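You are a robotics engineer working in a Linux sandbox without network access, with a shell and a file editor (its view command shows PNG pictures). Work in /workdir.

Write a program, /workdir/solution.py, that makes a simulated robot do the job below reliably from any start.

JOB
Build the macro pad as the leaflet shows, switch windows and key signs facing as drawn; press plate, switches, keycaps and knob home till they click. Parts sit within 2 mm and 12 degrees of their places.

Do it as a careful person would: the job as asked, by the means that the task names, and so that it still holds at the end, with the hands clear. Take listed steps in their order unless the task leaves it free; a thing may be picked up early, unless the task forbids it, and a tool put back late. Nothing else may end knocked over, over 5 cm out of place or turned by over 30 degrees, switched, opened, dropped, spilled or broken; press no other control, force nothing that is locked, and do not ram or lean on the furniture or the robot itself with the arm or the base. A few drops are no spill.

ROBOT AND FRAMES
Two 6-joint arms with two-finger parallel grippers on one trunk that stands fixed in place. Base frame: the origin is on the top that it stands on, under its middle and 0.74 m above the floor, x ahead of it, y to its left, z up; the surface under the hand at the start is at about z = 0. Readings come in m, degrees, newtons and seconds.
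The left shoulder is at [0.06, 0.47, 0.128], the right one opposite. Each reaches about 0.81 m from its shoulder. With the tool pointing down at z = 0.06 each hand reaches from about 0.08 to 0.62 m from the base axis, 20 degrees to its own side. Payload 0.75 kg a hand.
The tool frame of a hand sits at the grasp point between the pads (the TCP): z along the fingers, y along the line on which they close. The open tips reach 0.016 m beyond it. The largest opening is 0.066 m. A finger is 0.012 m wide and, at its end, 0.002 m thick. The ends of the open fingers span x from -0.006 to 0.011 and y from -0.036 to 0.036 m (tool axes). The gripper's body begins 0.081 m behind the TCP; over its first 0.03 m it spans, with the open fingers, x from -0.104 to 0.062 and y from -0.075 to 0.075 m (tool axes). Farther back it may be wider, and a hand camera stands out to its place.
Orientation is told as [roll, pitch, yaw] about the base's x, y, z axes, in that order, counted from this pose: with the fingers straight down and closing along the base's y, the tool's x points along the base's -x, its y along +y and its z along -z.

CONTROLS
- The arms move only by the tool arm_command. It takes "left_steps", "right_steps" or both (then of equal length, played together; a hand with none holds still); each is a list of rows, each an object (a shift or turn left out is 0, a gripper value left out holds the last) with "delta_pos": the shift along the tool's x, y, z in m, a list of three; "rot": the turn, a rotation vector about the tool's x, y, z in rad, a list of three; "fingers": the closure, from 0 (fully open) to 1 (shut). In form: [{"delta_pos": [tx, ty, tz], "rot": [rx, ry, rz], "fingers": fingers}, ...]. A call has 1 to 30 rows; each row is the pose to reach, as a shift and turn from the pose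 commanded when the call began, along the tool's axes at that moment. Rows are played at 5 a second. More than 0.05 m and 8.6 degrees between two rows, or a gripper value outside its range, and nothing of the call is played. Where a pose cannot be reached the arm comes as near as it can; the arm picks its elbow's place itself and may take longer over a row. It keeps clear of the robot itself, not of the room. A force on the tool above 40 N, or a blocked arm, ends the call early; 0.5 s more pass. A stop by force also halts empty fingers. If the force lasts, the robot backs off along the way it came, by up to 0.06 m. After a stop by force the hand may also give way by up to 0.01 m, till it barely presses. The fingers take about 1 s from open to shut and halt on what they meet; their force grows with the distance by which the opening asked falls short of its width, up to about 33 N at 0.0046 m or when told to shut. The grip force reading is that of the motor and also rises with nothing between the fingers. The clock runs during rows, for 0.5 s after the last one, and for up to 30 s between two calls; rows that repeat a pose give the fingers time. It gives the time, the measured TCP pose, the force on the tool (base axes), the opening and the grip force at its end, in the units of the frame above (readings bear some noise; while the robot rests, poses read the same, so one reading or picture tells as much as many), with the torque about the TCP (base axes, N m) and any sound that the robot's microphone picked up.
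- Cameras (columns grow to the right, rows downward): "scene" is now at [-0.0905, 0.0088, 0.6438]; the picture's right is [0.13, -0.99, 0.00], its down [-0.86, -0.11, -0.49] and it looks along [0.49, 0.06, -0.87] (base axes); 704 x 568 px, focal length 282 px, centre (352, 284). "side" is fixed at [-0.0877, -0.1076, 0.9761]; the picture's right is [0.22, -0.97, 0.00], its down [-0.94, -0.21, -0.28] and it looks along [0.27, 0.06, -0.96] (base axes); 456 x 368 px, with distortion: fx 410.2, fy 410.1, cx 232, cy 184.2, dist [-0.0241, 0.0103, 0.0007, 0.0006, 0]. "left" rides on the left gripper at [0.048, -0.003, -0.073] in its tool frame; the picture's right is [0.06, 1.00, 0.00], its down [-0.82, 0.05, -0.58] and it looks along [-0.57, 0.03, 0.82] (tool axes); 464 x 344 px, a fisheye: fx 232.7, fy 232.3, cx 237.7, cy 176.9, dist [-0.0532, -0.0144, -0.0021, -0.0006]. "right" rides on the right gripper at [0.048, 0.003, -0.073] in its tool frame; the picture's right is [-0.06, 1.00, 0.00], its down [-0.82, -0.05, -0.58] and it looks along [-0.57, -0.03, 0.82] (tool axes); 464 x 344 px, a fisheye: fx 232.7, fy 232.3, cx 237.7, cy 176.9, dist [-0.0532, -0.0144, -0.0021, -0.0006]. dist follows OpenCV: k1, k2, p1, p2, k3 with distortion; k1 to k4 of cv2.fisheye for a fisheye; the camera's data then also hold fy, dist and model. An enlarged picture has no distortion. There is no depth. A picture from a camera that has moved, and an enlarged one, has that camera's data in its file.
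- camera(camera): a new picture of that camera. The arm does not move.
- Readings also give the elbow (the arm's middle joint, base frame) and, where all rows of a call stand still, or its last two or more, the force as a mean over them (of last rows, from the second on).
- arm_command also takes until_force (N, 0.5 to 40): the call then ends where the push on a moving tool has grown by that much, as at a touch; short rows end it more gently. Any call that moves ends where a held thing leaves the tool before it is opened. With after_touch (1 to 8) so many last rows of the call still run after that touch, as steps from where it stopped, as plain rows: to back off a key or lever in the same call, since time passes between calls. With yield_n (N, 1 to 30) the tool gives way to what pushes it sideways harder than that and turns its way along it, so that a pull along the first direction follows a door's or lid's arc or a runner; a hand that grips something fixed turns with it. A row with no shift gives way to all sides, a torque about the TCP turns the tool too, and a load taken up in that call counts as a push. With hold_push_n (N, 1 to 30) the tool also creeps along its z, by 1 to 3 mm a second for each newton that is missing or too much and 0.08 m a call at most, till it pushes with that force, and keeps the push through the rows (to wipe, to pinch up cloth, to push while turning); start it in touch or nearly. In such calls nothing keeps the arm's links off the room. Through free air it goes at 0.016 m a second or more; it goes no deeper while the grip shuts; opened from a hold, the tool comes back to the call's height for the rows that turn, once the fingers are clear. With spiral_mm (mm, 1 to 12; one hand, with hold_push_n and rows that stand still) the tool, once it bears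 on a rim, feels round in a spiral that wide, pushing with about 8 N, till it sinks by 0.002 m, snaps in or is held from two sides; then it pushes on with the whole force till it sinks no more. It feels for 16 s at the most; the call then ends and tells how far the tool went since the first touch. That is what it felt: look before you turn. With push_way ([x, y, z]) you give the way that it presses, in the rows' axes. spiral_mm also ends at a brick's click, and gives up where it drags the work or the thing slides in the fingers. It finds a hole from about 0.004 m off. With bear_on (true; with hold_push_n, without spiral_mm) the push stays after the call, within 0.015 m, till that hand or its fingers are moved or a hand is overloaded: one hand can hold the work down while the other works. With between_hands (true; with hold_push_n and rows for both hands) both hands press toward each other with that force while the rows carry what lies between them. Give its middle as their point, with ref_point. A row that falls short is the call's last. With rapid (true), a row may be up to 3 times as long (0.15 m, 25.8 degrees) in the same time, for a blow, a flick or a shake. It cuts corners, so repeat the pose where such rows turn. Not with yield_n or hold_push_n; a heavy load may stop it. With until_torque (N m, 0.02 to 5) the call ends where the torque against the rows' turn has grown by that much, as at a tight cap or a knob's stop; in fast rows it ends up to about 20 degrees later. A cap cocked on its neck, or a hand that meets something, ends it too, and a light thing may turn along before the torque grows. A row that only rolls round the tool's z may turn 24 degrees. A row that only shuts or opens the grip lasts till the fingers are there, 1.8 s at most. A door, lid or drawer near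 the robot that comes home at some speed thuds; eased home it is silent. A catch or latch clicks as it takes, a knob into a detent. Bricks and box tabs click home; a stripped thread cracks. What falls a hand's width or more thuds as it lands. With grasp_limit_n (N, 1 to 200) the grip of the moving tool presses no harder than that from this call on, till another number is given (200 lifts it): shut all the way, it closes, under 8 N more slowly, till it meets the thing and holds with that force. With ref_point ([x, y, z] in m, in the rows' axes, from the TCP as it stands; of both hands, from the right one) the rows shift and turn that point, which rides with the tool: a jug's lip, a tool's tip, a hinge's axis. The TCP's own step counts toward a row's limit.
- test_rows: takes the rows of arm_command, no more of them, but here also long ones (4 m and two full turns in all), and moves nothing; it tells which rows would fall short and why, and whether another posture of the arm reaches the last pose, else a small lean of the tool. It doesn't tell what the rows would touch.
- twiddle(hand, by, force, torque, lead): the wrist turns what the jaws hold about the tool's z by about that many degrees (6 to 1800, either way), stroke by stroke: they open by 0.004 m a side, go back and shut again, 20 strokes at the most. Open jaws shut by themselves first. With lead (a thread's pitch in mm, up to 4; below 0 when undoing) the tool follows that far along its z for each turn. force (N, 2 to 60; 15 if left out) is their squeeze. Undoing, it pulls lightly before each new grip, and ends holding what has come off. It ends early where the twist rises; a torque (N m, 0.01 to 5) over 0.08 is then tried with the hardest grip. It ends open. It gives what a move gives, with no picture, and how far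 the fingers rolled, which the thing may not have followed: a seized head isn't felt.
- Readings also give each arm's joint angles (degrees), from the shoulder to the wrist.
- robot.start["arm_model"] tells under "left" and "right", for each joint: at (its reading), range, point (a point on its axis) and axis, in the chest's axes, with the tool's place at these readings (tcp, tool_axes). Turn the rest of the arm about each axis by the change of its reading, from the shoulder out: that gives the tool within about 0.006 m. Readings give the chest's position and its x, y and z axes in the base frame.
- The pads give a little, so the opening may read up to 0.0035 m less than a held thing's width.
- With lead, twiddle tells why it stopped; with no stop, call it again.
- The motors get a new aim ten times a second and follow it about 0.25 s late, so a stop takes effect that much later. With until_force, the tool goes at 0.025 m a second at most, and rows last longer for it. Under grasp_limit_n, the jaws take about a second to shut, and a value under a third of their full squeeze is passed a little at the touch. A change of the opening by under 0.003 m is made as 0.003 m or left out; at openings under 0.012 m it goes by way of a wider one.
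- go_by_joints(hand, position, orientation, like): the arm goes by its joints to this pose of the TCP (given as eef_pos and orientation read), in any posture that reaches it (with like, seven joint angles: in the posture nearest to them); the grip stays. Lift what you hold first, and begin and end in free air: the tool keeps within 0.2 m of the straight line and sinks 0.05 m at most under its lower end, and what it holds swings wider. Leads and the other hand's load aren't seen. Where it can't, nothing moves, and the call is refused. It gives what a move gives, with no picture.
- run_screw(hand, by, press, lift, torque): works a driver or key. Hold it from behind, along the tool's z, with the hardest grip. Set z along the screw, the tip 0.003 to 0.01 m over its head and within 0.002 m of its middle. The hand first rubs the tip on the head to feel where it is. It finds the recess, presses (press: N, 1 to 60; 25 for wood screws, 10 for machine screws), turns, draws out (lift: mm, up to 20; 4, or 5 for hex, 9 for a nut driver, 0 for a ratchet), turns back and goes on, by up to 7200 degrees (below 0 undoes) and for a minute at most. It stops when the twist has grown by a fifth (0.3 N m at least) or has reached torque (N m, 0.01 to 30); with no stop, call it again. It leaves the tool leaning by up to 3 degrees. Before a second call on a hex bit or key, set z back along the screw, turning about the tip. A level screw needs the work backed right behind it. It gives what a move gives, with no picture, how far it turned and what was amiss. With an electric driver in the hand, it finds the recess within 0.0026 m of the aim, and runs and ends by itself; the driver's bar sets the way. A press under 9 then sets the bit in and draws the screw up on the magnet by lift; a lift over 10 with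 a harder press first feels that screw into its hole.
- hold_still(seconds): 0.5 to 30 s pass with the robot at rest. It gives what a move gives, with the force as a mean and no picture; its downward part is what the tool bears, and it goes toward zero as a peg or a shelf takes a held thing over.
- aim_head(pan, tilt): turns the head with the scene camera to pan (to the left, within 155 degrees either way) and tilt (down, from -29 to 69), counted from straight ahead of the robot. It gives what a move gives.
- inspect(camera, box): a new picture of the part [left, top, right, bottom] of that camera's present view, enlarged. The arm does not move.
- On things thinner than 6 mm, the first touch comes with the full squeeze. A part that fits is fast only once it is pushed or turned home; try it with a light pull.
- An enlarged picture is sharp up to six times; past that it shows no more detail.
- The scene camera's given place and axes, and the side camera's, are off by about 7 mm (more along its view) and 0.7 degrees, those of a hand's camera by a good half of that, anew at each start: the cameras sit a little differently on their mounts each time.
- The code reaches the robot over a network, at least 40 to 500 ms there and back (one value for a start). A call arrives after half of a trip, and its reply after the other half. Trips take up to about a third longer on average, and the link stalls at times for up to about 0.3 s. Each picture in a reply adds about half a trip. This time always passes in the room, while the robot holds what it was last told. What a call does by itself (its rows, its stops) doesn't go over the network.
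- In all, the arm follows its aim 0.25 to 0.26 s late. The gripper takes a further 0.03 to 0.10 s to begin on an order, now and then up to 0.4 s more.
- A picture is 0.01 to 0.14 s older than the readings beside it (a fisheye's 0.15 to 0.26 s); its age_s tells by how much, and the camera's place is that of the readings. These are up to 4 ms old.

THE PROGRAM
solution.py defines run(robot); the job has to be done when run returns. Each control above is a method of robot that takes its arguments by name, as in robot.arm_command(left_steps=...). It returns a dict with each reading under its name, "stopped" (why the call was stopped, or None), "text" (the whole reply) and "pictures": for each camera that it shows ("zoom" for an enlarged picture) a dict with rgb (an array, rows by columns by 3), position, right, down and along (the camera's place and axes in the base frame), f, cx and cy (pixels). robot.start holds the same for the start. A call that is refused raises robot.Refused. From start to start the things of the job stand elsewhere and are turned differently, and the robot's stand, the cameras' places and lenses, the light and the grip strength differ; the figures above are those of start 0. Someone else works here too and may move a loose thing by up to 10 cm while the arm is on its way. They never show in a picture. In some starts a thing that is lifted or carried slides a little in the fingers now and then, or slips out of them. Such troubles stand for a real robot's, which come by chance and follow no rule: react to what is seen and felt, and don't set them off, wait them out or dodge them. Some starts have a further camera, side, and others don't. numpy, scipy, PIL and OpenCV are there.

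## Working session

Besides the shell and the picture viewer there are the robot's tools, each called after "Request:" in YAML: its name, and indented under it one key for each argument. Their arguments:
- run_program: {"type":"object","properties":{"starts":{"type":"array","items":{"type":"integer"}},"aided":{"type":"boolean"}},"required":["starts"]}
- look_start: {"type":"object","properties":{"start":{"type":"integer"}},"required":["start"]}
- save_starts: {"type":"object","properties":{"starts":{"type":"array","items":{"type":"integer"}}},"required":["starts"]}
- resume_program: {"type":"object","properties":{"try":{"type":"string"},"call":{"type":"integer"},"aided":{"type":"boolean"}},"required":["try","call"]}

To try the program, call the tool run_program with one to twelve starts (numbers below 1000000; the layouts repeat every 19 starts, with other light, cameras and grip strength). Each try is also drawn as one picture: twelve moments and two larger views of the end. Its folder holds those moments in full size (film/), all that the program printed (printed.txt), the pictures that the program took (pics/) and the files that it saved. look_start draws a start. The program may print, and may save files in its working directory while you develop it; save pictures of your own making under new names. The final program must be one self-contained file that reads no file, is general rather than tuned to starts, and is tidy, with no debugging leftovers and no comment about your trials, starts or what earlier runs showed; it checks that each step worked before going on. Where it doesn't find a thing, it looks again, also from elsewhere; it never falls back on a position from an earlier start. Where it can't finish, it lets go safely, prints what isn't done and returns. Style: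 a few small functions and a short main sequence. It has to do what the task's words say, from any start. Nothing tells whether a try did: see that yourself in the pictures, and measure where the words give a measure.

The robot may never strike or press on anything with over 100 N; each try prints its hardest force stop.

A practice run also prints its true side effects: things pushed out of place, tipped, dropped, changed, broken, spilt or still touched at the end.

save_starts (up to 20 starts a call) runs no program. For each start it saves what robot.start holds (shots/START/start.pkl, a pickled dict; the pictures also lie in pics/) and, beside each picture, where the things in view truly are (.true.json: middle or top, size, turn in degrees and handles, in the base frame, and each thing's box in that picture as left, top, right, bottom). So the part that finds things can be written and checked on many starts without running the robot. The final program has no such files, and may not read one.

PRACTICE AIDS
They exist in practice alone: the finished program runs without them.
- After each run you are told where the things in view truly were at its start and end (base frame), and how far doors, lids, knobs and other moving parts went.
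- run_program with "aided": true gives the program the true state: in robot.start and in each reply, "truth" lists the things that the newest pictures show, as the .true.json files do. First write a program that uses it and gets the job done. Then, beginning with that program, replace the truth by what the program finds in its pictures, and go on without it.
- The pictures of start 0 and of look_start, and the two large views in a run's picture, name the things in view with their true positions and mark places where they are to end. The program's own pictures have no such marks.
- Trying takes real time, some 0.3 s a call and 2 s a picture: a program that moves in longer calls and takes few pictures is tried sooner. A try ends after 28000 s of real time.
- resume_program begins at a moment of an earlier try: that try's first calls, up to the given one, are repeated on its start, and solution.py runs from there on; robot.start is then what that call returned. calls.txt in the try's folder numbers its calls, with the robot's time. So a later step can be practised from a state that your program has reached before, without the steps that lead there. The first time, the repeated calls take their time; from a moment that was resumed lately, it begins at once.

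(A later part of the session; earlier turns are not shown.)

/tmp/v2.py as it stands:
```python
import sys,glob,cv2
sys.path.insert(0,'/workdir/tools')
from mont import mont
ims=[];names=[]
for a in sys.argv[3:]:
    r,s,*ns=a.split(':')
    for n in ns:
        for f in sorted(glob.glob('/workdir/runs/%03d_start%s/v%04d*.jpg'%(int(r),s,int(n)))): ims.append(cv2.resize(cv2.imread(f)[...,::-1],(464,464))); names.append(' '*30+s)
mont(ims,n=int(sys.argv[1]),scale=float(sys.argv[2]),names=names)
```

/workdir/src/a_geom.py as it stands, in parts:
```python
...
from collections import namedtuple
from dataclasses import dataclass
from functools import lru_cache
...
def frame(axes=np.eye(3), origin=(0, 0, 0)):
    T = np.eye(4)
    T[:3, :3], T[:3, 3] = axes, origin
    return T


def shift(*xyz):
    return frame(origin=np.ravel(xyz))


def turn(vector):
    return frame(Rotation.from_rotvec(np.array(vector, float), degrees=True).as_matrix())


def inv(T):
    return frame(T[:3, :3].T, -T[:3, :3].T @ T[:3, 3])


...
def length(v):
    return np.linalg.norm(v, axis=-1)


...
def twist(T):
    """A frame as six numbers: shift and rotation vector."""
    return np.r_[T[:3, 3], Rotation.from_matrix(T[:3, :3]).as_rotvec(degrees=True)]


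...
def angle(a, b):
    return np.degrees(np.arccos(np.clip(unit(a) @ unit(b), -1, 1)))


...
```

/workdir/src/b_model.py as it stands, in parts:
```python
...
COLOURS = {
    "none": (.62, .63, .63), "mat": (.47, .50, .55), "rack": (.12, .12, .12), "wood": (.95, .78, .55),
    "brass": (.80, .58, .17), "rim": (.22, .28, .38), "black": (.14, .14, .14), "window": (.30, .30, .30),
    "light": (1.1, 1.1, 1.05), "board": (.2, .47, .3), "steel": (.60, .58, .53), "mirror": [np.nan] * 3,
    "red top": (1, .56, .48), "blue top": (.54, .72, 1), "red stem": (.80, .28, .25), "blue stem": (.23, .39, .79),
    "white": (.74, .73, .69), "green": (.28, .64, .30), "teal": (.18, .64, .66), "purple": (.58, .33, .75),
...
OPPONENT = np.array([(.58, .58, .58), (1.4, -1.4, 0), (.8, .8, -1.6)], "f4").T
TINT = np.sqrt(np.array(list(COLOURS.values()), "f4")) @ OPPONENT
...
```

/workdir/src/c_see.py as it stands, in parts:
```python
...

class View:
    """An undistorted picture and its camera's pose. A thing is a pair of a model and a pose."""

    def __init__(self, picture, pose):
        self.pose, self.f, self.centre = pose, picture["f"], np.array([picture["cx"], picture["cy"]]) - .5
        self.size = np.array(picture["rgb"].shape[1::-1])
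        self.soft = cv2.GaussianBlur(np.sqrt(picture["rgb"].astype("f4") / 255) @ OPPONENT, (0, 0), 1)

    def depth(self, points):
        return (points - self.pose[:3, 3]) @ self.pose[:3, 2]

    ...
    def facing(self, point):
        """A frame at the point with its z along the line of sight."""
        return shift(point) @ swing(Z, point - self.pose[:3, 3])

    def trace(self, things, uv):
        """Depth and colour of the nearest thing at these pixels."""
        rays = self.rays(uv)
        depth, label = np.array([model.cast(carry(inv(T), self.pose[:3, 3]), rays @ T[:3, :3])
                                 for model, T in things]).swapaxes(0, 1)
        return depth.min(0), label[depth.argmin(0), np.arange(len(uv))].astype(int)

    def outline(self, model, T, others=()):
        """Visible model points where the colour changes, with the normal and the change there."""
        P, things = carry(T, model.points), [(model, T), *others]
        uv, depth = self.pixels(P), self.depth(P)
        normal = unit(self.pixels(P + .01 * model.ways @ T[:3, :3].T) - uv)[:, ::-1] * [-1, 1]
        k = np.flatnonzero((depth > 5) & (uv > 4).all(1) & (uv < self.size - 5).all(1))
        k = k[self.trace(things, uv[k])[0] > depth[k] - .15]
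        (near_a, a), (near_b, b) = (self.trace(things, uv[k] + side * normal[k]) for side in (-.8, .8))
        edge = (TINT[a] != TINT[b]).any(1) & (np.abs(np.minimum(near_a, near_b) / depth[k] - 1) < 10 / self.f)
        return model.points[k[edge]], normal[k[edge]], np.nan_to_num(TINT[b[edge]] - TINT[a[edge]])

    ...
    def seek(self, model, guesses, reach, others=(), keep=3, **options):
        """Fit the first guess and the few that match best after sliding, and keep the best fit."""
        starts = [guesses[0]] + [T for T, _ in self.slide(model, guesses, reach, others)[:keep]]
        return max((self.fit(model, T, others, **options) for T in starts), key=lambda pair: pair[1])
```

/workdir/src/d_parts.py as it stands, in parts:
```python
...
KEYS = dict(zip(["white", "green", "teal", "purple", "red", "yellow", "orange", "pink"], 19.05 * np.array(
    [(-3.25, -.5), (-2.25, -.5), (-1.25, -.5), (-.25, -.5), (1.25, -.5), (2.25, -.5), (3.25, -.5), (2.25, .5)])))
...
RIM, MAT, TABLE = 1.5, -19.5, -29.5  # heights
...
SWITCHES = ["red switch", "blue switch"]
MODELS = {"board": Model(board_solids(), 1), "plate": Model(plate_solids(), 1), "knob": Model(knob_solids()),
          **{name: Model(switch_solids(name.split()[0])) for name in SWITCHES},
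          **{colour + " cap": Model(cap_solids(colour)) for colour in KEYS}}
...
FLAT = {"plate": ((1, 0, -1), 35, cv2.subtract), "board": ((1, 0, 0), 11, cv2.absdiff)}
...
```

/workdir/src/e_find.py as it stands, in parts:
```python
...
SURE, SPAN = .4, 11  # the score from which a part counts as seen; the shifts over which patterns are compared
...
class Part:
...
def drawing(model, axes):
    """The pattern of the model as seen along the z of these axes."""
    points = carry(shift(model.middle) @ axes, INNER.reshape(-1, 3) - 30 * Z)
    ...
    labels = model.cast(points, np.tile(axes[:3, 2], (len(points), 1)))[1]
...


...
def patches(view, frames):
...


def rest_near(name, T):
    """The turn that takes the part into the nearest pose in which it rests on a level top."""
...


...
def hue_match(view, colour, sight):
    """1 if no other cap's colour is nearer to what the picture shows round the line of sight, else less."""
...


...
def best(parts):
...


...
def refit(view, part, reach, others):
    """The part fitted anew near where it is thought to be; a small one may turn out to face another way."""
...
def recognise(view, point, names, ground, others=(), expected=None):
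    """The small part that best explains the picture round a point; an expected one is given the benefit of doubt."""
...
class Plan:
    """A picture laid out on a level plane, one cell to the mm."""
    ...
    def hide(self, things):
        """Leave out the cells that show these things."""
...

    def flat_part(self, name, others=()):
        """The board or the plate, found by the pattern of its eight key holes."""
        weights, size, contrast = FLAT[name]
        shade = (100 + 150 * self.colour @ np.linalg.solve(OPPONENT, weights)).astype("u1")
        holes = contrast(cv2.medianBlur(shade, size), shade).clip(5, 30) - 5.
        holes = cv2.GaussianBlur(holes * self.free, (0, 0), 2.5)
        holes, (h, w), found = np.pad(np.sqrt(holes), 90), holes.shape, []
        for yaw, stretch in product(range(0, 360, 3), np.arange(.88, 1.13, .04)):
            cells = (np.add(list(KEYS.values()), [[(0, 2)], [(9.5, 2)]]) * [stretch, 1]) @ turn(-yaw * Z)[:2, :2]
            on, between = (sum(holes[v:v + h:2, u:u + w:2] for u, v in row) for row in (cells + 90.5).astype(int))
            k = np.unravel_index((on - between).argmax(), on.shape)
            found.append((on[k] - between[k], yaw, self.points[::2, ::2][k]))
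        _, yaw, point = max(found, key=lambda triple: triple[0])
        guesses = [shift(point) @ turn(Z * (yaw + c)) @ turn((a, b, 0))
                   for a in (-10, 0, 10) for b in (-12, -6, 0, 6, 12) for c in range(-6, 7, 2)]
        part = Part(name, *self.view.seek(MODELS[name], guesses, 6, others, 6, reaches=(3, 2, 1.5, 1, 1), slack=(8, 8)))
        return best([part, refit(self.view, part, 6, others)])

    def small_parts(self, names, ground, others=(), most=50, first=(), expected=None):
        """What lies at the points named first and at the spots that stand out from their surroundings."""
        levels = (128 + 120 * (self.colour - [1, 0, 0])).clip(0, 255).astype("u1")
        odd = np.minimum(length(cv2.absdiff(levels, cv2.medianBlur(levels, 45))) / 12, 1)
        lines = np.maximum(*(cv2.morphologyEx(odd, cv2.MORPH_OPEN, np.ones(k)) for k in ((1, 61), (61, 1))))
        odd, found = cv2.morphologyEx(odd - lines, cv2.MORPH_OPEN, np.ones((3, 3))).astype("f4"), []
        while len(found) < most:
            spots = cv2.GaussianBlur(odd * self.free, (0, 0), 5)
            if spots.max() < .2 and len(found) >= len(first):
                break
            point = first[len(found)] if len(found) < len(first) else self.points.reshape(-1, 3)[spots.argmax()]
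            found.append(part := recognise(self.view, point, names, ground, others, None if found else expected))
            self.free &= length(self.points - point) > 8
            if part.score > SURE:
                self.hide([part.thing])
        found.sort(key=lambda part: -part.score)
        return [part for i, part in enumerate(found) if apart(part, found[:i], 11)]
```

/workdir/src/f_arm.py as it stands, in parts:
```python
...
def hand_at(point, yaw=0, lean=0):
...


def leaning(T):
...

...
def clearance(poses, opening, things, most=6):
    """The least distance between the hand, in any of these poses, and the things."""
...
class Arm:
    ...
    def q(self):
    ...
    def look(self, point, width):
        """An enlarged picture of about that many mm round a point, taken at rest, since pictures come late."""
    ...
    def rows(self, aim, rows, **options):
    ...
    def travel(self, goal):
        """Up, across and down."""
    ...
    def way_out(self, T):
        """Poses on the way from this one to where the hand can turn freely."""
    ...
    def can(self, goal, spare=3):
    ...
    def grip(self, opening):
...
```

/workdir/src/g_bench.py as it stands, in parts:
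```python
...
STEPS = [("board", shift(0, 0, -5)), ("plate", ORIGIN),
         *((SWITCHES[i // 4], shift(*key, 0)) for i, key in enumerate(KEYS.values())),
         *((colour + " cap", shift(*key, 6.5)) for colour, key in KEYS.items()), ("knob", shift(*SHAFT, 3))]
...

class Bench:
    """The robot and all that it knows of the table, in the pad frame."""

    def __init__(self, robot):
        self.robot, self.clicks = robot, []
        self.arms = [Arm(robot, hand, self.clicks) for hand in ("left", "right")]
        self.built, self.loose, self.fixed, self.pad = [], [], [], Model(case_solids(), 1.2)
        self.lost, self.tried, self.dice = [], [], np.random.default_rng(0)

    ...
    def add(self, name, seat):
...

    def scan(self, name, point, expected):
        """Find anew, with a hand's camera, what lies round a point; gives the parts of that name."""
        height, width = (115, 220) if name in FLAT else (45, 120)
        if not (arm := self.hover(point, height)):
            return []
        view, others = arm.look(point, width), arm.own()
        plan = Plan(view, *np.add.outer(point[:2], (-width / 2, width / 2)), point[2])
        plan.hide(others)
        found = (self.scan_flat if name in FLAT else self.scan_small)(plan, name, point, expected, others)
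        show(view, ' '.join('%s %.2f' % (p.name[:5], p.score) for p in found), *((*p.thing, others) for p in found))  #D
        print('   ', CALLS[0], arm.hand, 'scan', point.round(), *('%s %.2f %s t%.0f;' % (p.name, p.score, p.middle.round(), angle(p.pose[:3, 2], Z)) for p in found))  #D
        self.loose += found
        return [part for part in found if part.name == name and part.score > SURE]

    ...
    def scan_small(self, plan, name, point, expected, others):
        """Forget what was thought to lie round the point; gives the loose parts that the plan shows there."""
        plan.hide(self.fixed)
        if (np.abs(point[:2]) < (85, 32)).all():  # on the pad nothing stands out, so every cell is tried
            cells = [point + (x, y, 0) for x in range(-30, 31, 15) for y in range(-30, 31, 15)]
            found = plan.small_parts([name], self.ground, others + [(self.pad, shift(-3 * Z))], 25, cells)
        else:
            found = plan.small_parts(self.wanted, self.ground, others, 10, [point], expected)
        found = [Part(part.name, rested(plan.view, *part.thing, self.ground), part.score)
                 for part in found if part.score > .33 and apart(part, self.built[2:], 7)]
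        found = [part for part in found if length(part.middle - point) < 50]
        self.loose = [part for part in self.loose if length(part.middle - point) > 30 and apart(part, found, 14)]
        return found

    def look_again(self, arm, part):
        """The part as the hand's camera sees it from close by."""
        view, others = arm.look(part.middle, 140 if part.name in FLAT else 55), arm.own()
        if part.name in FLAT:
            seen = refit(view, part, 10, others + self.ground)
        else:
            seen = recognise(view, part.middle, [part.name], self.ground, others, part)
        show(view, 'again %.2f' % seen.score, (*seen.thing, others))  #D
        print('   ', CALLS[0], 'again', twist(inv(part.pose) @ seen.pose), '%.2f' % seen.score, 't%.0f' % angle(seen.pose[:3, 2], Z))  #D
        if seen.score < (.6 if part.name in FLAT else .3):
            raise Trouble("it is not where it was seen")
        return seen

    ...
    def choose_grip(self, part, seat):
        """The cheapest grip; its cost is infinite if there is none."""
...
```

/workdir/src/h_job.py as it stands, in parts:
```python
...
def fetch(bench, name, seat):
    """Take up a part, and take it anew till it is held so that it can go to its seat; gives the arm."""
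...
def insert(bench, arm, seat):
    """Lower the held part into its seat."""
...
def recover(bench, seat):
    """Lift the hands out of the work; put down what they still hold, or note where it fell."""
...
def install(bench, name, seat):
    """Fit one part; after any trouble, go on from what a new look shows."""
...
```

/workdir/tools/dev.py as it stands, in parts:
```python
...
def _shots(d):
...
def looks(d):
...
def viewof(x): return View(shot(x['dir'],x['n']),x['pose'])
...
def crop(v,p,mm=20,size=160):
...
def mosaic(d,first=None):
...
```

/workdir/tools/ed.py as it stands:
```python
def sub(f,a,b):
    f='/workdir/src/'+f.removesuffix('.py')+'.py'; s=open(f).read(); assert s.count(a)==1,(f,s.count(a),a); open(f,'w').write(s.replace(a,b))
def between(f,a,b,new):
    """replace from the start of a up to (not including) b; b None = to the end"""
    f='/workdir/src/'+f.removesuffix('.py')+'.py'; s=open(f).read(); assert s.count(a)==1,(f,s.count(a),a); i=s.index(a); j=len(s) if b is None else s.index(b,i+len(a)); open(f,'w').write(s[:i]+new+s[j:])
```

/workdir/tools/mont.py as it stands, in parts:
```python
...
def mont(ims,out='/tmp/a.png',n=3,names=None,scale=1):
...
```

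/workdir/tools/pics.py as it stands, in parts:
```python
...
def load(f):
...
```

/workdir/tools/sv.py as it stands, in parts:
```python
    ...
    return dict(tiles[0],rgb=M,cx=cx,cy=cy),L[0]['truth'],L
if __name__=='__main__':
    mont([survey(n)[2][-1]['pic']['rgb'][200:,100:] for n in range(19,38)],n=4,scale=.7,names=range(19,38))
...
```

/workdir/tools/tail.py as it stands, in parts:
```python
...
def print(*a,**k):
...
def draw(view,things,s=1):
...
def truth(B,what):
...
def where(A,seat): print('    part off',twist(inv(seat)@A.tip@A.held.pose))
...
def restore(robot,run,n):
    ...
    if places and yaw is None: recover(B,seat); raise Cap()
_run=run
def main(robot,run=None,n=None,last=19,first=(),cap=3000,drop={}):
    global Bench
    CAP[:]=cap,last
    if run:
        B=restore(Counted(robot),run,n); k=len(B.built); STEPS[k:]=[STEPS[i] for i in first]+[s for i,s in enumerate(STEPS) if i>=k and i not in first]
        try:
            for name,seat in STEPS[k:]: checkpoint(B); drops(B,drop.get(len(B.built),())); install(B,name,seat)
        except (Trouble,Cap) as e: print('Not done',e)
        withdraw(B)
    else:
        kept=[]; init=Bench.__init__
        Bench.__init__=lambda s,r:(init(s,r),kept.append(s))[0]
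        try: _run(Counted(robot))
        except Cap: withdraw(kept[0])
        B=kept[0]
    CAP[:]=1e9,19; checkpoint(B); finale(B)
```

View /tmp/b.png

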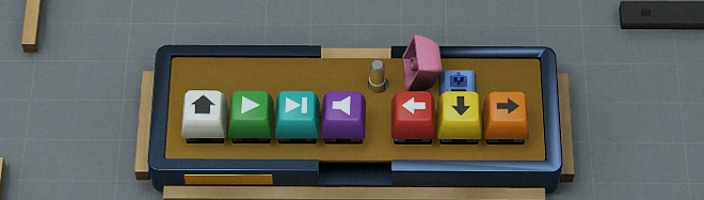

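```bash
cd /workdir; python3 /tmp/v2.py 4 .62 047:88:1600 047:88:1603 047:88:1616 047:88:1624; cat /tmp/f5.py; grep -n "scan \[ *-\?[0-9]\+\. *-\?[0-9]\+\. *-\?[0-9]\+\.\]" runs/047_start88/log.txt | awk -F'[][]' '{split($2,a," "); if (a[1]>-30 && a[1]<90 && a[2]>-30 && a[2]<40) print}' | tail -12 | cut -c1-120
```

```text
exec(open('/workdir/tools/dev.py').read())
exec(open('/workdir/tools/tail.py').read().split('def finale')[0].replace("def print(","def _p(").replace('def draw(','def _d('))
class R: start=None; Refused=Exception
def redo(run,state,n,name,pt,expected=None):
    B=restore(R,run,state); x={x['n']:x for x in looks('/workdir/runs/'+run)}[n]; v=viewof(x); pt=np.array(pt,float)
    plan=Plan(v,*np.add.outer(pt[:2],(-60,60)),pt[2]); plan.hide(x['own'])
    f=B.scan_small(plan,name,pt,expected,x['own']); B.loose+=f
    print(run,n,*('%s %.2f %s t%.0f;' % (p.name, p.score, p.middle.round(), angle(p.pose[:3, 2], Z)) for p in f),flush=True)
    return B,f,x,v
if len(sys.argv)>1:
  for n,pt in ((1341,(53,134,-12)),(1361,(53,139,-18)),(1385,(48,137,-12)),(1403,(51,141,-12)),(1422,(50,140,-12))): B,f,x,v=redo('043_start56',1305,n,'knob',pt)
  for n in (1347,1368,1394,1413,1429,1435):
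    x={x['n']:x for x in looks('/workdir/runs/043_start56')}[n]; p=recognise(viewof(x),np.array([51,141,-17.]),['knob'],B.ground,x['own']); print(n,p.middle,p.score)
  redo('043_start59',359,371,'red switch',(177,134,-12))
  for n,pt in ((1107,(232,-127,-20)),(1492,(231,-132,-24))): redo('043_start61',1088,n,'white cap',pt)
  B,f,x,v=redo('043_start63',727,747,'white cap',(240,-176,-20))
  for n in (748,784,787): redo('043_start49',711,n,'green cap',(53,-48,-14))
25:    103 left scan [ 0.  0. -4.] board 0.72 [-15. -16.  -8.] t5;
30:    114 left scan [-15. -16.  -8.]
31:    117 left scan [-15. -16.  -8.]
551:    1603 right scan [39. 13. 12.]
553:    1616 left scan [0. 0. 6.]
554:    1624 right scan [55.  0.  6.]
579:    1789 left scan [0. 0. 6.]
583:    1811 right scan [70.  0.  6.]
685:    2478 left scan [0. 0. 6.]
689:    2500 right scan [70.  0.  6.]
```

View /tmp/a.png

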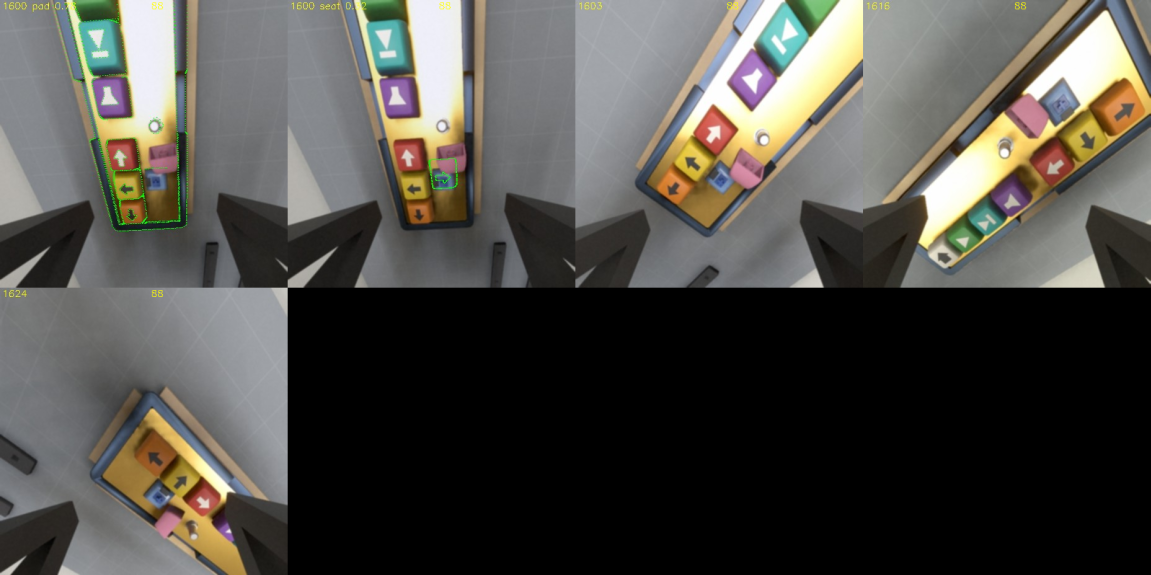

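```bash
cd /workdir; cat > /tmp/p1.py <<'E'
import sys; sys.argv=sys.argv[:1]
exec(open('/tmp/f5.py').read())
B=restore(R,'047_start88',1528); L={x['n']:x for x in looks('/workdir/runs/047_start88')}
ims=[]
for n in (1603,1616,1624,1789,1811,2478,2500):
    x=L[n]; v=viewof(x); others=x['own']+[(B.pad,shift(-3*Z))]
    ps=[recognise(v,np.array([24+a,17+b,9.]),['pink cap'],B.ground,others) for a,b in ((0,0),(4,0),(-4,0),(0,4),(0,-4))]
    p=best(ps); T=p.pose; model=p.model; sight=v.facing(p.middle)
    fit=v.fit(model,T,others,reaches=(.4,))[1]; like=drawing(model, frame((inv(T) @ sight)[:3, :3])) @ patches(v, [sight])[0, SPAN // 2, SPAN // 2]
    print(n,np.array([q.score for q in ps]),p.middle,'t%.0f'%angle(T[:3,2],Z),'fit %.2f like %.2f hue %.2f'%(fit,like,hue_match(v,'pink',sight)),'rest %.0f'%length(twist(rest_near('pink cap',T))),max(KEYS,key=lambda k:hue_match(v,k,sight)))
    ims+=[cv2.resize(draw(v,model,T,others,s=2,crop=int(50*v.f/v.depth(p.middle))),(200,200)),crop(v,p.middle,25,200)]
mont(ims[::2]+ims[1::2],n=7)
E
python3 /tmp/p1.py
```

```text
1603 [0.1  0.1  0.11 0.05 0.08] [21.13 24.82  4.05] t45 fit 0.44 like 0.29 hue 1.00 rest 45 pink
1616 [0.11 0.1  0.11 0.11 0.11] [24.38 13.14  3.93] t30 fit 0.51 like 0.26 hue 1.00 rest 30 pink
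1624 [0.2  0.15 0.22 0.22 0.2 ] [24.42 21.38  3.78] t110 fit 0.78 like 0.33 hue 1.00 rest 23 pink
1789 [0.09 0.1  0.06 0.1  0.14] [28.22 14.05  9.2 ] t100 fit 0.68 like 0.24 hue 1.00 rest 35 pink
1811 [0.15 0.16 0.12 0.16 0.14] [21.88 26.23 -2.12] t143 fit 0.66 like 0.32 hue 1.00 rest 37 pink
2478 [0.1  0.1  0.07 0.1  0.15] [27.27 15.92  5.77] t100 fit 0.73 like 0.22 hue 1.00 rest 6 pink
2500 [0.01 0.02 0.01 0.02 0.01] [17.96 16.47 12.22] t6 fit 0.30 like 0.34 hue 0.16 rest 6 white
```

View /tmp/a.png

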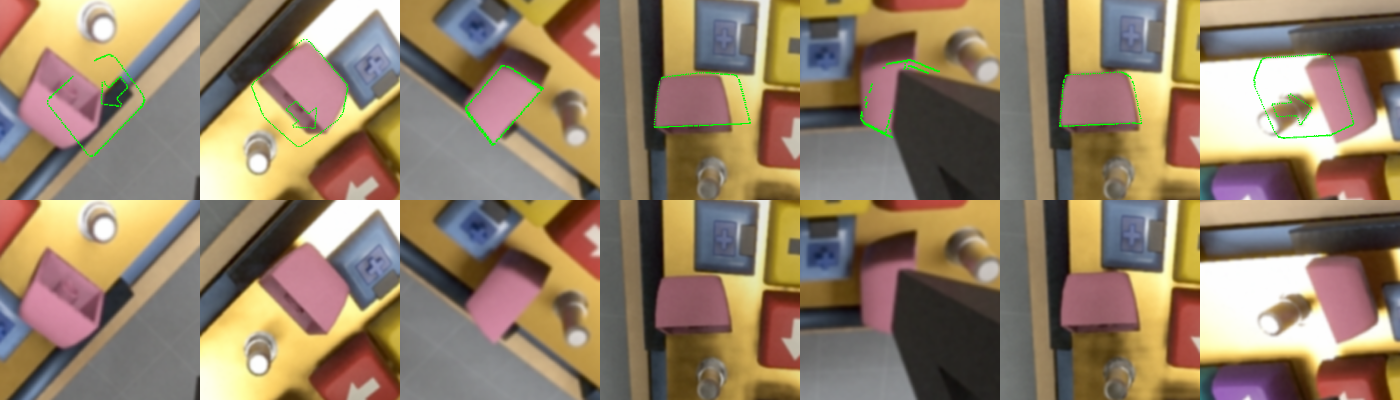

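```bash
cd /workdir; python3 - <<'E'
import glob,re
for f in sorted(glob.glob('runs/0[34]*/log.txt')):
    name=None; rows=[]
    for l in open(f):
        m=re.match(r'=== step (\d+) (.*) attempt',l)
        if m: name=m[2]; k=m[1]
        m=re.match(r'\s+(\d+) \w+ scan \[(.*?)\](.*)',l)
        if m and name not in('board','plate'):
            p=[float(v) for v in m[2].split()]
            if abs(p[0])<85 and abs(p[1])<32: rows.append('%s:%s %s|%s'%(m[1],name,k,m[3].strip()[:44]))
        if 'DROP' in l: rows.append(l.strip())
    if rows and any('|' in r for r in rows): print(f.split('/')[1],*rows[:26],sep='\n    ')
E
```

```text
030_start26
    867:blue switch 9|
    870:blue switch 9|
    873:blue switch 9|
030_start27
    928:blue switch 9|
    931:blue switch 9|
    934:blue switch 9|
030_start30
    755:white cap 10|
    758:white cap 10|
    761:white cap 10|
031_start25
    1324:red switch 5|
    1327:red switch 5|
    1330:red switch 5|
031_start32
    811:blue switch 9|
    814:blue switch 9|
    817:blue switch 9|
    1406:yellow cap 15|yellow cap 0.40 [ 42. -44. -11.] t107;
034_start41
    914:yellow cap 15|
    917:yellow cap 15|
    932:yellow cap 15|
    1525:yellow cap 15|
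    1528:yellow cap 15|
    1544:yellow cap 15|
    2143:yellow cap 15|
    2146:yellow cap 15|
    2162:yellow cap 15|
034_start48
    714:white cap 10|white cap 0.41 [-81. -10.  10.] t106;
    742:white cap 10|
    745:white cap 10|
    748:white cap 10|
034_start52
    1812:knob 18|knob 0.38 [ 26. -13.  26.] t90; knob 0.37 [-
    1815:knob 18|knob 0.36 [-49. -13.  26.] t90;
    1828:knob 18|knob 0.38 [ 49. -13.  26.] t90; knob 0.38 [ 
034_start53
    278:red switch 4|
    1199:orange cap 16|
    1202:orange cap 16|
    1209:orange cap 16|
    1393:pink cap 17|
043_start49
    772:green cap 11|
    776:green cap 11|
    780:green cap 11|
043_start57
    411:red switch 4|
    415:red switch 4|
    419:red switch 4|
043_start60
    1238:yellow cap 15|
    1242:yellow cap 15|
    1261:yellow cap 15|
043_start61
    1235:white cap 10|
    1239:white cap 10|
    1255:white cap 10|
    1752:teal cap 12|
043_start63
    875:white cap 10|
    879:white cap 10|
    895:white cap 10|
044_start60
    349:yellow cap 0|
    353:yellow cap 0|
    372:yellow cap 0|
047_start110
    1095:orange cap 16|
    1099:orange cap 16|
047_start84
    1796:knob 18|
    1800:knob 18|
    1816:knob 18|
047_start88
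    1603:pink cap 17|
    1612:pink cap 17|
    1616:pink cap 17|
    1624:pink cap 17|
    1789:pink cap 17|
    1793:pink cap 17|
    1811:pink cap 17|
    2478:pink cap 17|
    2482:pink cap 17|
    2500:pink cap 17|
```

```bash
cd /workdir; cat > /tmp/p2.py <<'E'
import sys; sys.argv=sys.argv[:1]
exec(open('/tmp/f5.py').read())
import copy
def unlike(colours,label,lo=.6,hi=1.35):
    t=TINT[label]
    return length(colours-np.clip(colours@t/(t@t),lo,hi)[...,None]*t)
def cleared(view,model,things):
    uv=np.dstack(np.meshgrid(*(np.arange(2,n,4) for n in view.size)))
    labels=view.trace(things,uv.reshape(-1,2))[1].reshape(uv.shape[:2])
    size=2*int(2*view.f/view.depth(0*Z)/4+.5)+1
    known=np.full(view.size[::-1],9.)
    for label in np.unique(labels):
        near=cv2.resize(cv2.dilate((labels==label).astype('u1'),np.ones((size,size))),view.size,interpolation=cv2.INTER_NEAREST)>0
        d=unlike(view.soft,label)
        if label==list(COLOURS).index('brass'): d=d*((view.soft@np.linalg.inv(OPPONENT))[...,0]<.95)
        known=np.where(near,np.fmin(known,d),known)
    own=np.min([unlike(view.soft,l) for l in set(model.labels)],0)
    keep=np.clip((known-own)/.06,0,1)
    out=copy.copy(view); out.soft=(TINT[0]*.8+keep[...,None]*(view.soft-TINT[0]*.8)).astype('f4')
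    return out
if __name__=='__main__':
  B=restore(R,'047_start88',1528); L={x['n']:x for x in looks('/workdir/runs/047_start88')}
  ims=[]
  for n in (1603,1616,1624,1789,1811,2478,2500):
    x=L[n]; v=viewof(x); others=x['own']; t0=time.time()
    w=cleared(v,MODELS['pink cap'],B.ground+others)
    ps=[recognise(w,np.array([24+a,17+b,9.]),['pink cap'],B.ground,others) for a,b in ((0,0),(4,0),(-4,0),(0,4),(0,-4))]
    p=best(ps); T=p.pose; model=p.model
    print(n,np.array([q.score for q in ps]),p.middle,'t%.0f'%angle(T[:3,2],Z),T[:3,2],'%.1fs'%(time.time()-t0))
    ims+=[cv2.resize(draw(v,model,T,others,s=2,crop=int(50*v.f/v.depth(p.middle))),(200,200)),crop(w,p.middle,25,200),crop(w,p.middle,60,200)]
  mont(ims[::3]+ims[1::3]+ims[2::3],n=7)
E
python3 /tmp/p2.py
```

```text
1603 [0.46 0.46 0.47 0.45 0.45] [27.99 16.68  7.4 ] t106 [ 0.96  0.1  -0.28] 2.0s
1616 [0.31 0.31 0.31 0.3  0.31] [27.45 15.17  9.34] t105 [ 0.96  0.1  -0.25] 1.9s
1624 [0.44 0.45 0.45 0.43 0.44] [25.15 22.1   2.1 ] t102 [ 0.98  0.03 -0.21] 1.6s
1789 [0.35 0.35 0.35 0.4  0.36] [27.06 16.56  3.67] t99 [ 0.98  0.09 -0.16] 1.7s
1811 [0.12 0.1  0.13 0.13 0.06] [26.23 14.63  9.63] t81 [ 0.33 -0.93  0.15] 1.4s
2478 [0.38 0.37 0.38 0.39 0.38] [26.93 16.13  5.89] t103 [ 0.97  0.1  -0.22] 1.7s
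2500 [0.53 0.53 0.52 0.53 0.52] [29.41 16.86 12.35] t107 [ 0.95  0.1  -0.3 ] 2.0s
```

View /tmp/a.png

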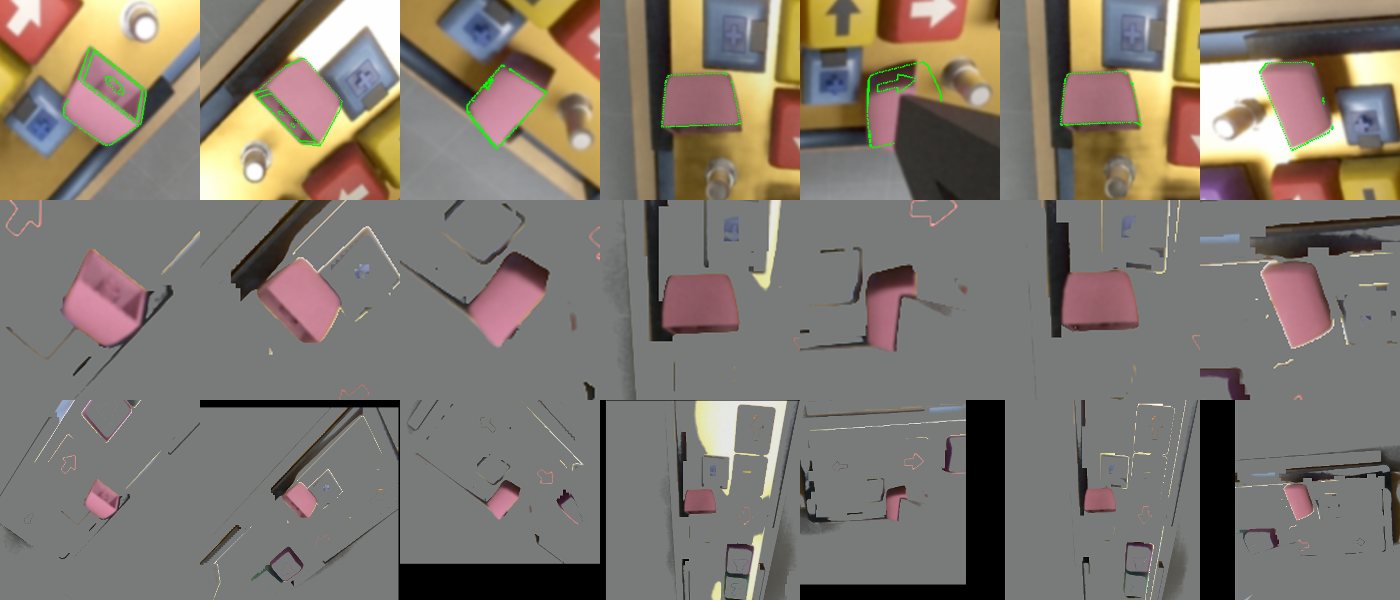

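```bash
cd /workdir; sed -n 1,22p src/a_geom.py; cat > /tmp/e.py <<'E'
import sys; sys.path.insert(0,'/workdir/tools')
from ed import *
sub('c_see','''class View:
''','''def unlike(colours, tint):
    """How far these colours are from any shade of that tint."""
    return length(colours - np.clip(colours @ tint / (tint @ tint), .4, 1.35)[..., None] * tint)


class View:
''')
sub('c_see','''    def outline(self, model''','''    def without(self, things, model):
        """The view with plain grey wherever it glares, or looks more like the things there than like the model."""
        uv = np.dstack(np.meshgrid(*(np.arange(2, n, 4) for n in self.size)))
        labels = self.trace(things, uv.reshape(-1, 2))[1].reshape(uv.shape[:2])
        margin, strange = np.ones((1 + 2 * round(self.f / self.depth(0 * Z) / 2),) * 2), np.ones(self.size[::-1])
        for label in np.unique(labels):
            near = cv2.resize(cv2.dilate((labels == label).astype("u1"), margin), self.size) > 0
            strange[near] = np.minimum(strange[near], unlike(self.soft[near], TINT[label]))
        strange -= np.min([unlike(self.soft, TINT[label]) for label in set(model.labels)], 0)
        strange *= self.soft @ np.linalg.inv(OPPONENT)[:, 0] < .95
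        kept = cv2.morphologyEx(np.clip(strange / .06, 0, 1), cv2.MORPH_OPEN, np.ones((5, 5)))[..., None]
        view = copy(self)
        view.soft = (kept * self.soft + (1 - kept) * .7 * TINT[0]).astype("f4")
        return view

    def outline(self, model''')
sub('a_geom','from dataclasses','from copy import copy\nfrom dataclasses')
sub('g_bench','''class Bench:''','''def on_pad(point):
    return (np.abs(point[:2]) < (85, 32)).all()


class Bench:''')
sub('g_bench','''    def scan(self, name, point, expected):''','''    def look_for(self, arm, name, point, width):
        """A hand's view round a point; on the pad, whose clutter would drown a small part, the pad is left out."""
        view, plain = arm.look(point, width), on_pad(point) and name not in (*FLAT, "knob")
        return view.without(self.ground + arm.own(), MODELS[name]) if plain else view

    def scan(self, name, point, expected):''')
sub('g_bench','view, others = arm.look(point, width), arm.own()','view, others = self.look_for(arm, name, point, width), arm.own()')
sub('g_bench','view, others = arm.look(part.middle, 140 if part.name in FLAT else 55), arm.own()','view, others = self.look_for(arm, part.name, part.middle, 140 if part.name in FLAT else 55), arm.own()')
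between('g_bench','        if (np.abs(point[:2]) < (85, 32)).all():  #','        else:\n            found = plan','''        if on_pad(point):  # here a part need not stand out, so every cell is tried
            cells = [point + (x, y, 0) for x, y in product((0, -15, 15, -30, 30), repeat=2)]
            found = plan.small_parts([name], self.ground, others, 25, cells, expected)
''')
s=open('/workdir/tools/tail.py').read()
s=s.replace('''_run=run
''','''def spill(B,name,seat):
    if name in FLAT: return
    rng=np.random.default_rng([len(B.built),int(1e4*abs(B.robot.start['left_eef_pos'][0]))])
    for attempt in range(5):
        print('=== step',len(B.built),name,'attempt',attempt,'call',CALLS[0])
        try:
            recover(B,seat); arm=fetch(B,name,seat)
            for _ in range(200):
                x,y=rng.uniform(-70,70),rng.uniform(0,18); T=hand_at((x,y,24 if name in SWITCHES else 29),rng.uniform(0,360),rng.uniform(-40,40))
                if arm.can(T,8) and clearance(arm.way_out(T),40,B.standing,15)>6: break
            arm.travel(T); print('>>> DROP %.0f %.0f'%(x,y),CALLS[0]); arm.grip(34); B.robot.hold_still(seconds=1); truth(B,name); B.tried=[]; break
        except Trouble as e: print(f'{name}: {e}')
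_run=run; _install=install
''').replace("cap=3000,drop={}):\n    global Bench\n","cap=3000,drop={},spills=(),each=1e9):\n    global Bench,install\n    def install(B,name,seat):\n        if len(B.built) in spills: spill(B,name,seat)\n        CAP[0]=min(cap,CALLS[0]+each); _install(B,name,seat); CAP[0]=cap\n")
open('/workdir/tools/tail.py','w').write(s)
E
python3 /tmp/e.py
cat > /tmp/p3.py <<'E'
import sys; sys.argv=sys.argv[:1]
exec(open('/tmp/f5.py').read())
B=restore(R,'047_start88',1528); L={x['n']:x for x in looks('/workdir/runs/047_start88')}
for n,pt in ((1603,(39,13,12)),(1612,(-55,0,6)),(1616,(0,0,6)),(1624,(55,0,6)),(1789,(0,0,6)),(1811,(70,0,6)),(2478,(0,0,6)),(2500,(70,0,6))):
    x=L[n]; t0=time.time(); v=viewof(x).without(B.ground+x['own'],MODELS['pink cap']); pt=np.array(pt,float)
    plan=Plan(v,*np.add.outer(pt[:2],(-60,60)),pt[2]); plan.hide(x['own']); B.loose=[]
    f=B.scan_small(plan,'pink cap',pt,None,x['own'])
    print(n,*('%s %.2f %s t%.0f;' % (p.name, p.score, p.middle.round(), angle(p.pose[:3, 2], Z)) for p in f),'%.0fs'%(time.time()-t0))
    for p in f:
        g=B.choose_grip(p,STEPS[17][1]); print('    grip',g.cost,g.rough,g.arm and leaning(p.pose@g.pose))
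E
python3 /tmp/p3.py
```

```text
"""Builds the macro pad: board, plate, eight switches, eight keycaps and the knob.

All things are found by fitting solid models of the kit to the pictures. The arms' readings are off by some mm,
so each hand is steered by what its own camera shows of the pad and of the part in its fingers.
"""
import re
from collections import namedtuple
from dataclasses import dataclass
from functools import lru_cache
from itertools import product

import cv2
import numpy as np
from scipy.ndimage import gaussian_filter
from scipy.spatial import ConvexHull
from scipy.spatial.distance import cdist
from scipy.spatial.transform import Rotation

# ---------------------------------------------------------------- frames (mm, degrees)

X, Y, Z = np.eye(3)

1603 pink cap 0.46 [28. 16.  8.] t105; 9s
    grip 254.17725389703375 False 8.927187675120324
1612 8s
1616 pink cap 0.44 [29. 15. 11.] t95; 7s
    grip 210.96813477309252 False 23.446786552737414
1624 pink cap 0.49 [28. 19. 10.] t104; 7s
    grip 252.95886430457097 True 0.00011459665254114654
1789 pink cap 0.45 [27. 16.  8.] t106; 7s
    grip 255.84457328834532 False 21.616002001261997
1811 7s
2478 pink cap 0.50 [27. 16.  8.] t102; 6s
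    grip 245.5885419186571 False 17.83762800837359
2500 pink cap 0.33 [29. 15. 10.] t102; 8s
    grip 219.06820692742875 False 25.574558768697507
```

```bash
cd /workdir; cat > /tmp/e.py <<'E'
import sys; sys.path.insert(0,'/workdir/tools')
from ed import *
sub('e_find','''    def flat_part(self, name, others=()):
        """The board or the plate, found by the pattern of its eight key holes."""
''','''    def hole_patterns(self, name):
        """Distinct level poses in which the eight key holes of the board or plate seem to lie, the likeliest first."""
''')
between('e_find','            found.append((on[k] - between[k], yaw','    def small_parts','''            found.append((on[k] - between[k], shift(self.points[::2, ::2][k]) @ turn(Z * yaw)))
        while found:
            yield (T := max(found, key=lambda pair: pair[0])[1])
            found = [pair for pair in found if length(twist(inv(T) @ pair[1])) > 30]

    def flat_part(self, name, others=()):
        """The board or the plate, fitted at one pattern of holes after another till it fits well."""
        found = []
        for T in islice(self.hole_patterns(name), 4):
            guesses = [T @ turn(Z * c) @ turn((a, b, 0))
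                       for a in (-10, 0, 10) for b in (-12, -6, 0, 6, 12) for c in range(-6, 7, 2)]
            fitted = self.view.seek(MODELS[name], guesses, 6, others, 6, reaches=(3, 2, 1.5, 1, 1), slack=(8, 8))
            found += [part := Part(name, *fitted), refit(self.view, part, 6, others)]
            if best(found).score > .55:
                break
        return best(found)

''')
sub('a_geom','from itertools import product','from itertools import islice, product')
E
python3 /tmp/e.py
cat > /tmp/p4.py <<'E'
import sys; a=sys.argv[1:]; sys.argv=sys.argv[:1]
exec(open('/tmp/f5.py').read())
import os
for d in sorted(glob.glob('runs/047*')+glob.glob('runs/046*'))[int(a[0])::2]:
    B=restore(R,d.split('/')[1],58) if os.path.exists(d+'/state0058.pkl') else restore(R,d.split('/')[1],int(sorted(glob.glob(d+'/state*.pkl'))[0][-8:-4]))
    v=View(mosaic(d,0) if 0 else None or (lambda tiles:tiles)(None) or {},B.head) if 0 else None
    S=_shots(d); ns=sorted(S)[:9]; tiles=[load(S[n]) for n in ns]
    centres = np.array([(t["cx"], t["cy"]) for t in tiles]); offsets = centres.max(0) - centres
    rgb = np.zeros((*(offsets.max(0)[::-1] + tiles[0]["rgb"].shape[:2]).astype(int), 3), "u1")
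    for t,o in zip(tiles,offsets): cv2.warpAffine(t["rgb"], np.c_[np.eye(2), o], rgb.shape[1::-1], rgb, borderMode=cv2.BORDER_TRANSPARENT)
    v=View(dict(tiles[0],rgb=rgb),B.head); plan=Plan(v,(-350,450),(-310,220),MAT+5); plan.hide(B.fixed); out=[]
    for name in FLAT:
        t0=time.time(); p=plan.flat_part(name); c=[T[:2,3].round() for T in islice(plan.hole_patterns(name),3)]; plan.hide([p.thing])
        out.append('%s %.2f %s %.0fs'%(name,p.score,p.middle[:2].round(),time.time()-t0))
    print(d[5:],*out,*c,flush=True)
E
(python3 /tmp/p4.py 0 > /tmp/o0 2>&1 & python3 /tmp/p4.py 1 > /tmp/o1 2>&1; wait); cat /tmp/o0 /tmp/o1
```

```text
046_start62 plate 0.76 [-195.   59.] 11s board 0.70 [-210. -130.] 9s [-208. -134.] [-186. -144.] [-214. -134.]
046_start67 plate 0.84 [-195.   60.] 12s board 0.90 [-252.  -83.] 8s [-248.  -84.] [-260.  -80.] [88. 18.]
046_start72 plate 0.76 [-195.   59.] 10s board 0.87 [-229.  -25.] 8s [-230.  -22.] [-248.  -30.] [ 56. 138.]
046_start75 plate 0.78 [-194.   59.] 11s board 0.84 [-179.  -64.] 13s [88. 22.] [-182.  -60.] [198.  94.]
046_start78 plate 0.77 [-194.   59.] 11s board 0.83 [-210.  -61.] 9s [-210.  -60.] [-204.  -74.] [-212.  -14.]
046_start80 plate 0.78 [-194.   59.] 11s board 0.72 [-145. -107.] 8s [-144. -104.] [-134.  -82.] [218.  26.]
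047_start101 plate 0.74 [-194.   58.] 11s board 0.86 [-230.  -35.] 8s [-232.  -32.] [-226.   -8.] [-56. -54.]
047_start76 plate 0.82 [-195.   59.] 11s board 0.81 [-258.  -84.] 8s [-258.  -80.] [-282.  -74.] [-84. 158.]
047_start84 plate 0.81 [-194.   59.] 10s board 0.88 [-168.  -46.] 8s [-166.  -44.] [-160.  -20.] [-50. -56.]
047_start88 plate 0.85 [-195.   59.] 13s board 0.83 [-242.  -87.] 15s [-66. -74.] [-240.  -90.] [-44. -56.]
047_start93 plate 0.83 [-194.   59.] 12s board 0.65 [-170. -103.] 8s [-172. -100.] [-188. -118.] [-190.  -10.]
047_start98 plate 0.81 [-195.   59.] 11s board 0.86 [-182.  -96.] 8s [-184.  -94.] [104. 140.] [-188.  -88.]
046_start66 plate 0.83 [-194.   59.] 9s board 0.82 [ 53. -85.] 8s [ 56. -82.] [248.  88.] [ 52. -42.]
046_start71 plate 0.75 [-194.   58.] 11s board 0.55 [-119. -100.] 24s [-118.  -98.] [-142.  -90.] [-66. -48.]
046_start73 plate 0.74 [-194.   58.] 11s board 0.69 [-217.  -84.] 8s [-216.  -82.] [-238.  -12.] [-196. -116.]
046_start77 plate 0.74 [-194.   58.] 10s board 0.80 [-201. -111.] 8s [-202. -112.] [-208. -134.] [152. 154.]
046_start79 plate 0.82 [-195.   59.] 11s board 0.85 [-182.  -96.] 8s [-184.  -94.] [-188.  -88.] [-198. -114.]
046_start82 plate 0.75 [-194.   58.] 11s board 0.86 [-231.  -34.] 8s [-234.  -30.] [-226.   -8.] [-234.  -44.]
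047_start110 plate 0.77 [-194.   59.] 12s board 0.86 [-230.  -24.] 9s [-236.  -24.] [ 56. 138.] [-248.  -30.]
047_start83 plate 0.82 [-194.   59.] 10s board 0.84 [-208.  -85.] 8s [-206.  -86.] [ 78. 130.] [180. 126.]
047_start87 plate 0.83 [-195.   59.] 11s board 0.86 [-224.  -21.] 8s [-226.  -18.] [-232.  -10.] [-222.  -10.]
047_start89 plate 0.80 [-195.   59.] 11s board 0.78 [-265.  -85.] 8s [-268.  -80.] [-290.  -92.] [-264.   -8.]
047_start94 plate 0.75 [-126.   50.] 11s board 0.82 [-129.  -73.] 8s [-124.  -80.] [ 82. -40.] [146. -46.]
047_start99 plate 0.75 [-194.   58.] 12s board 0.78 [-146. -105.] 9s [-144. -106.] [-134.  -82.] [218.  26.]
```

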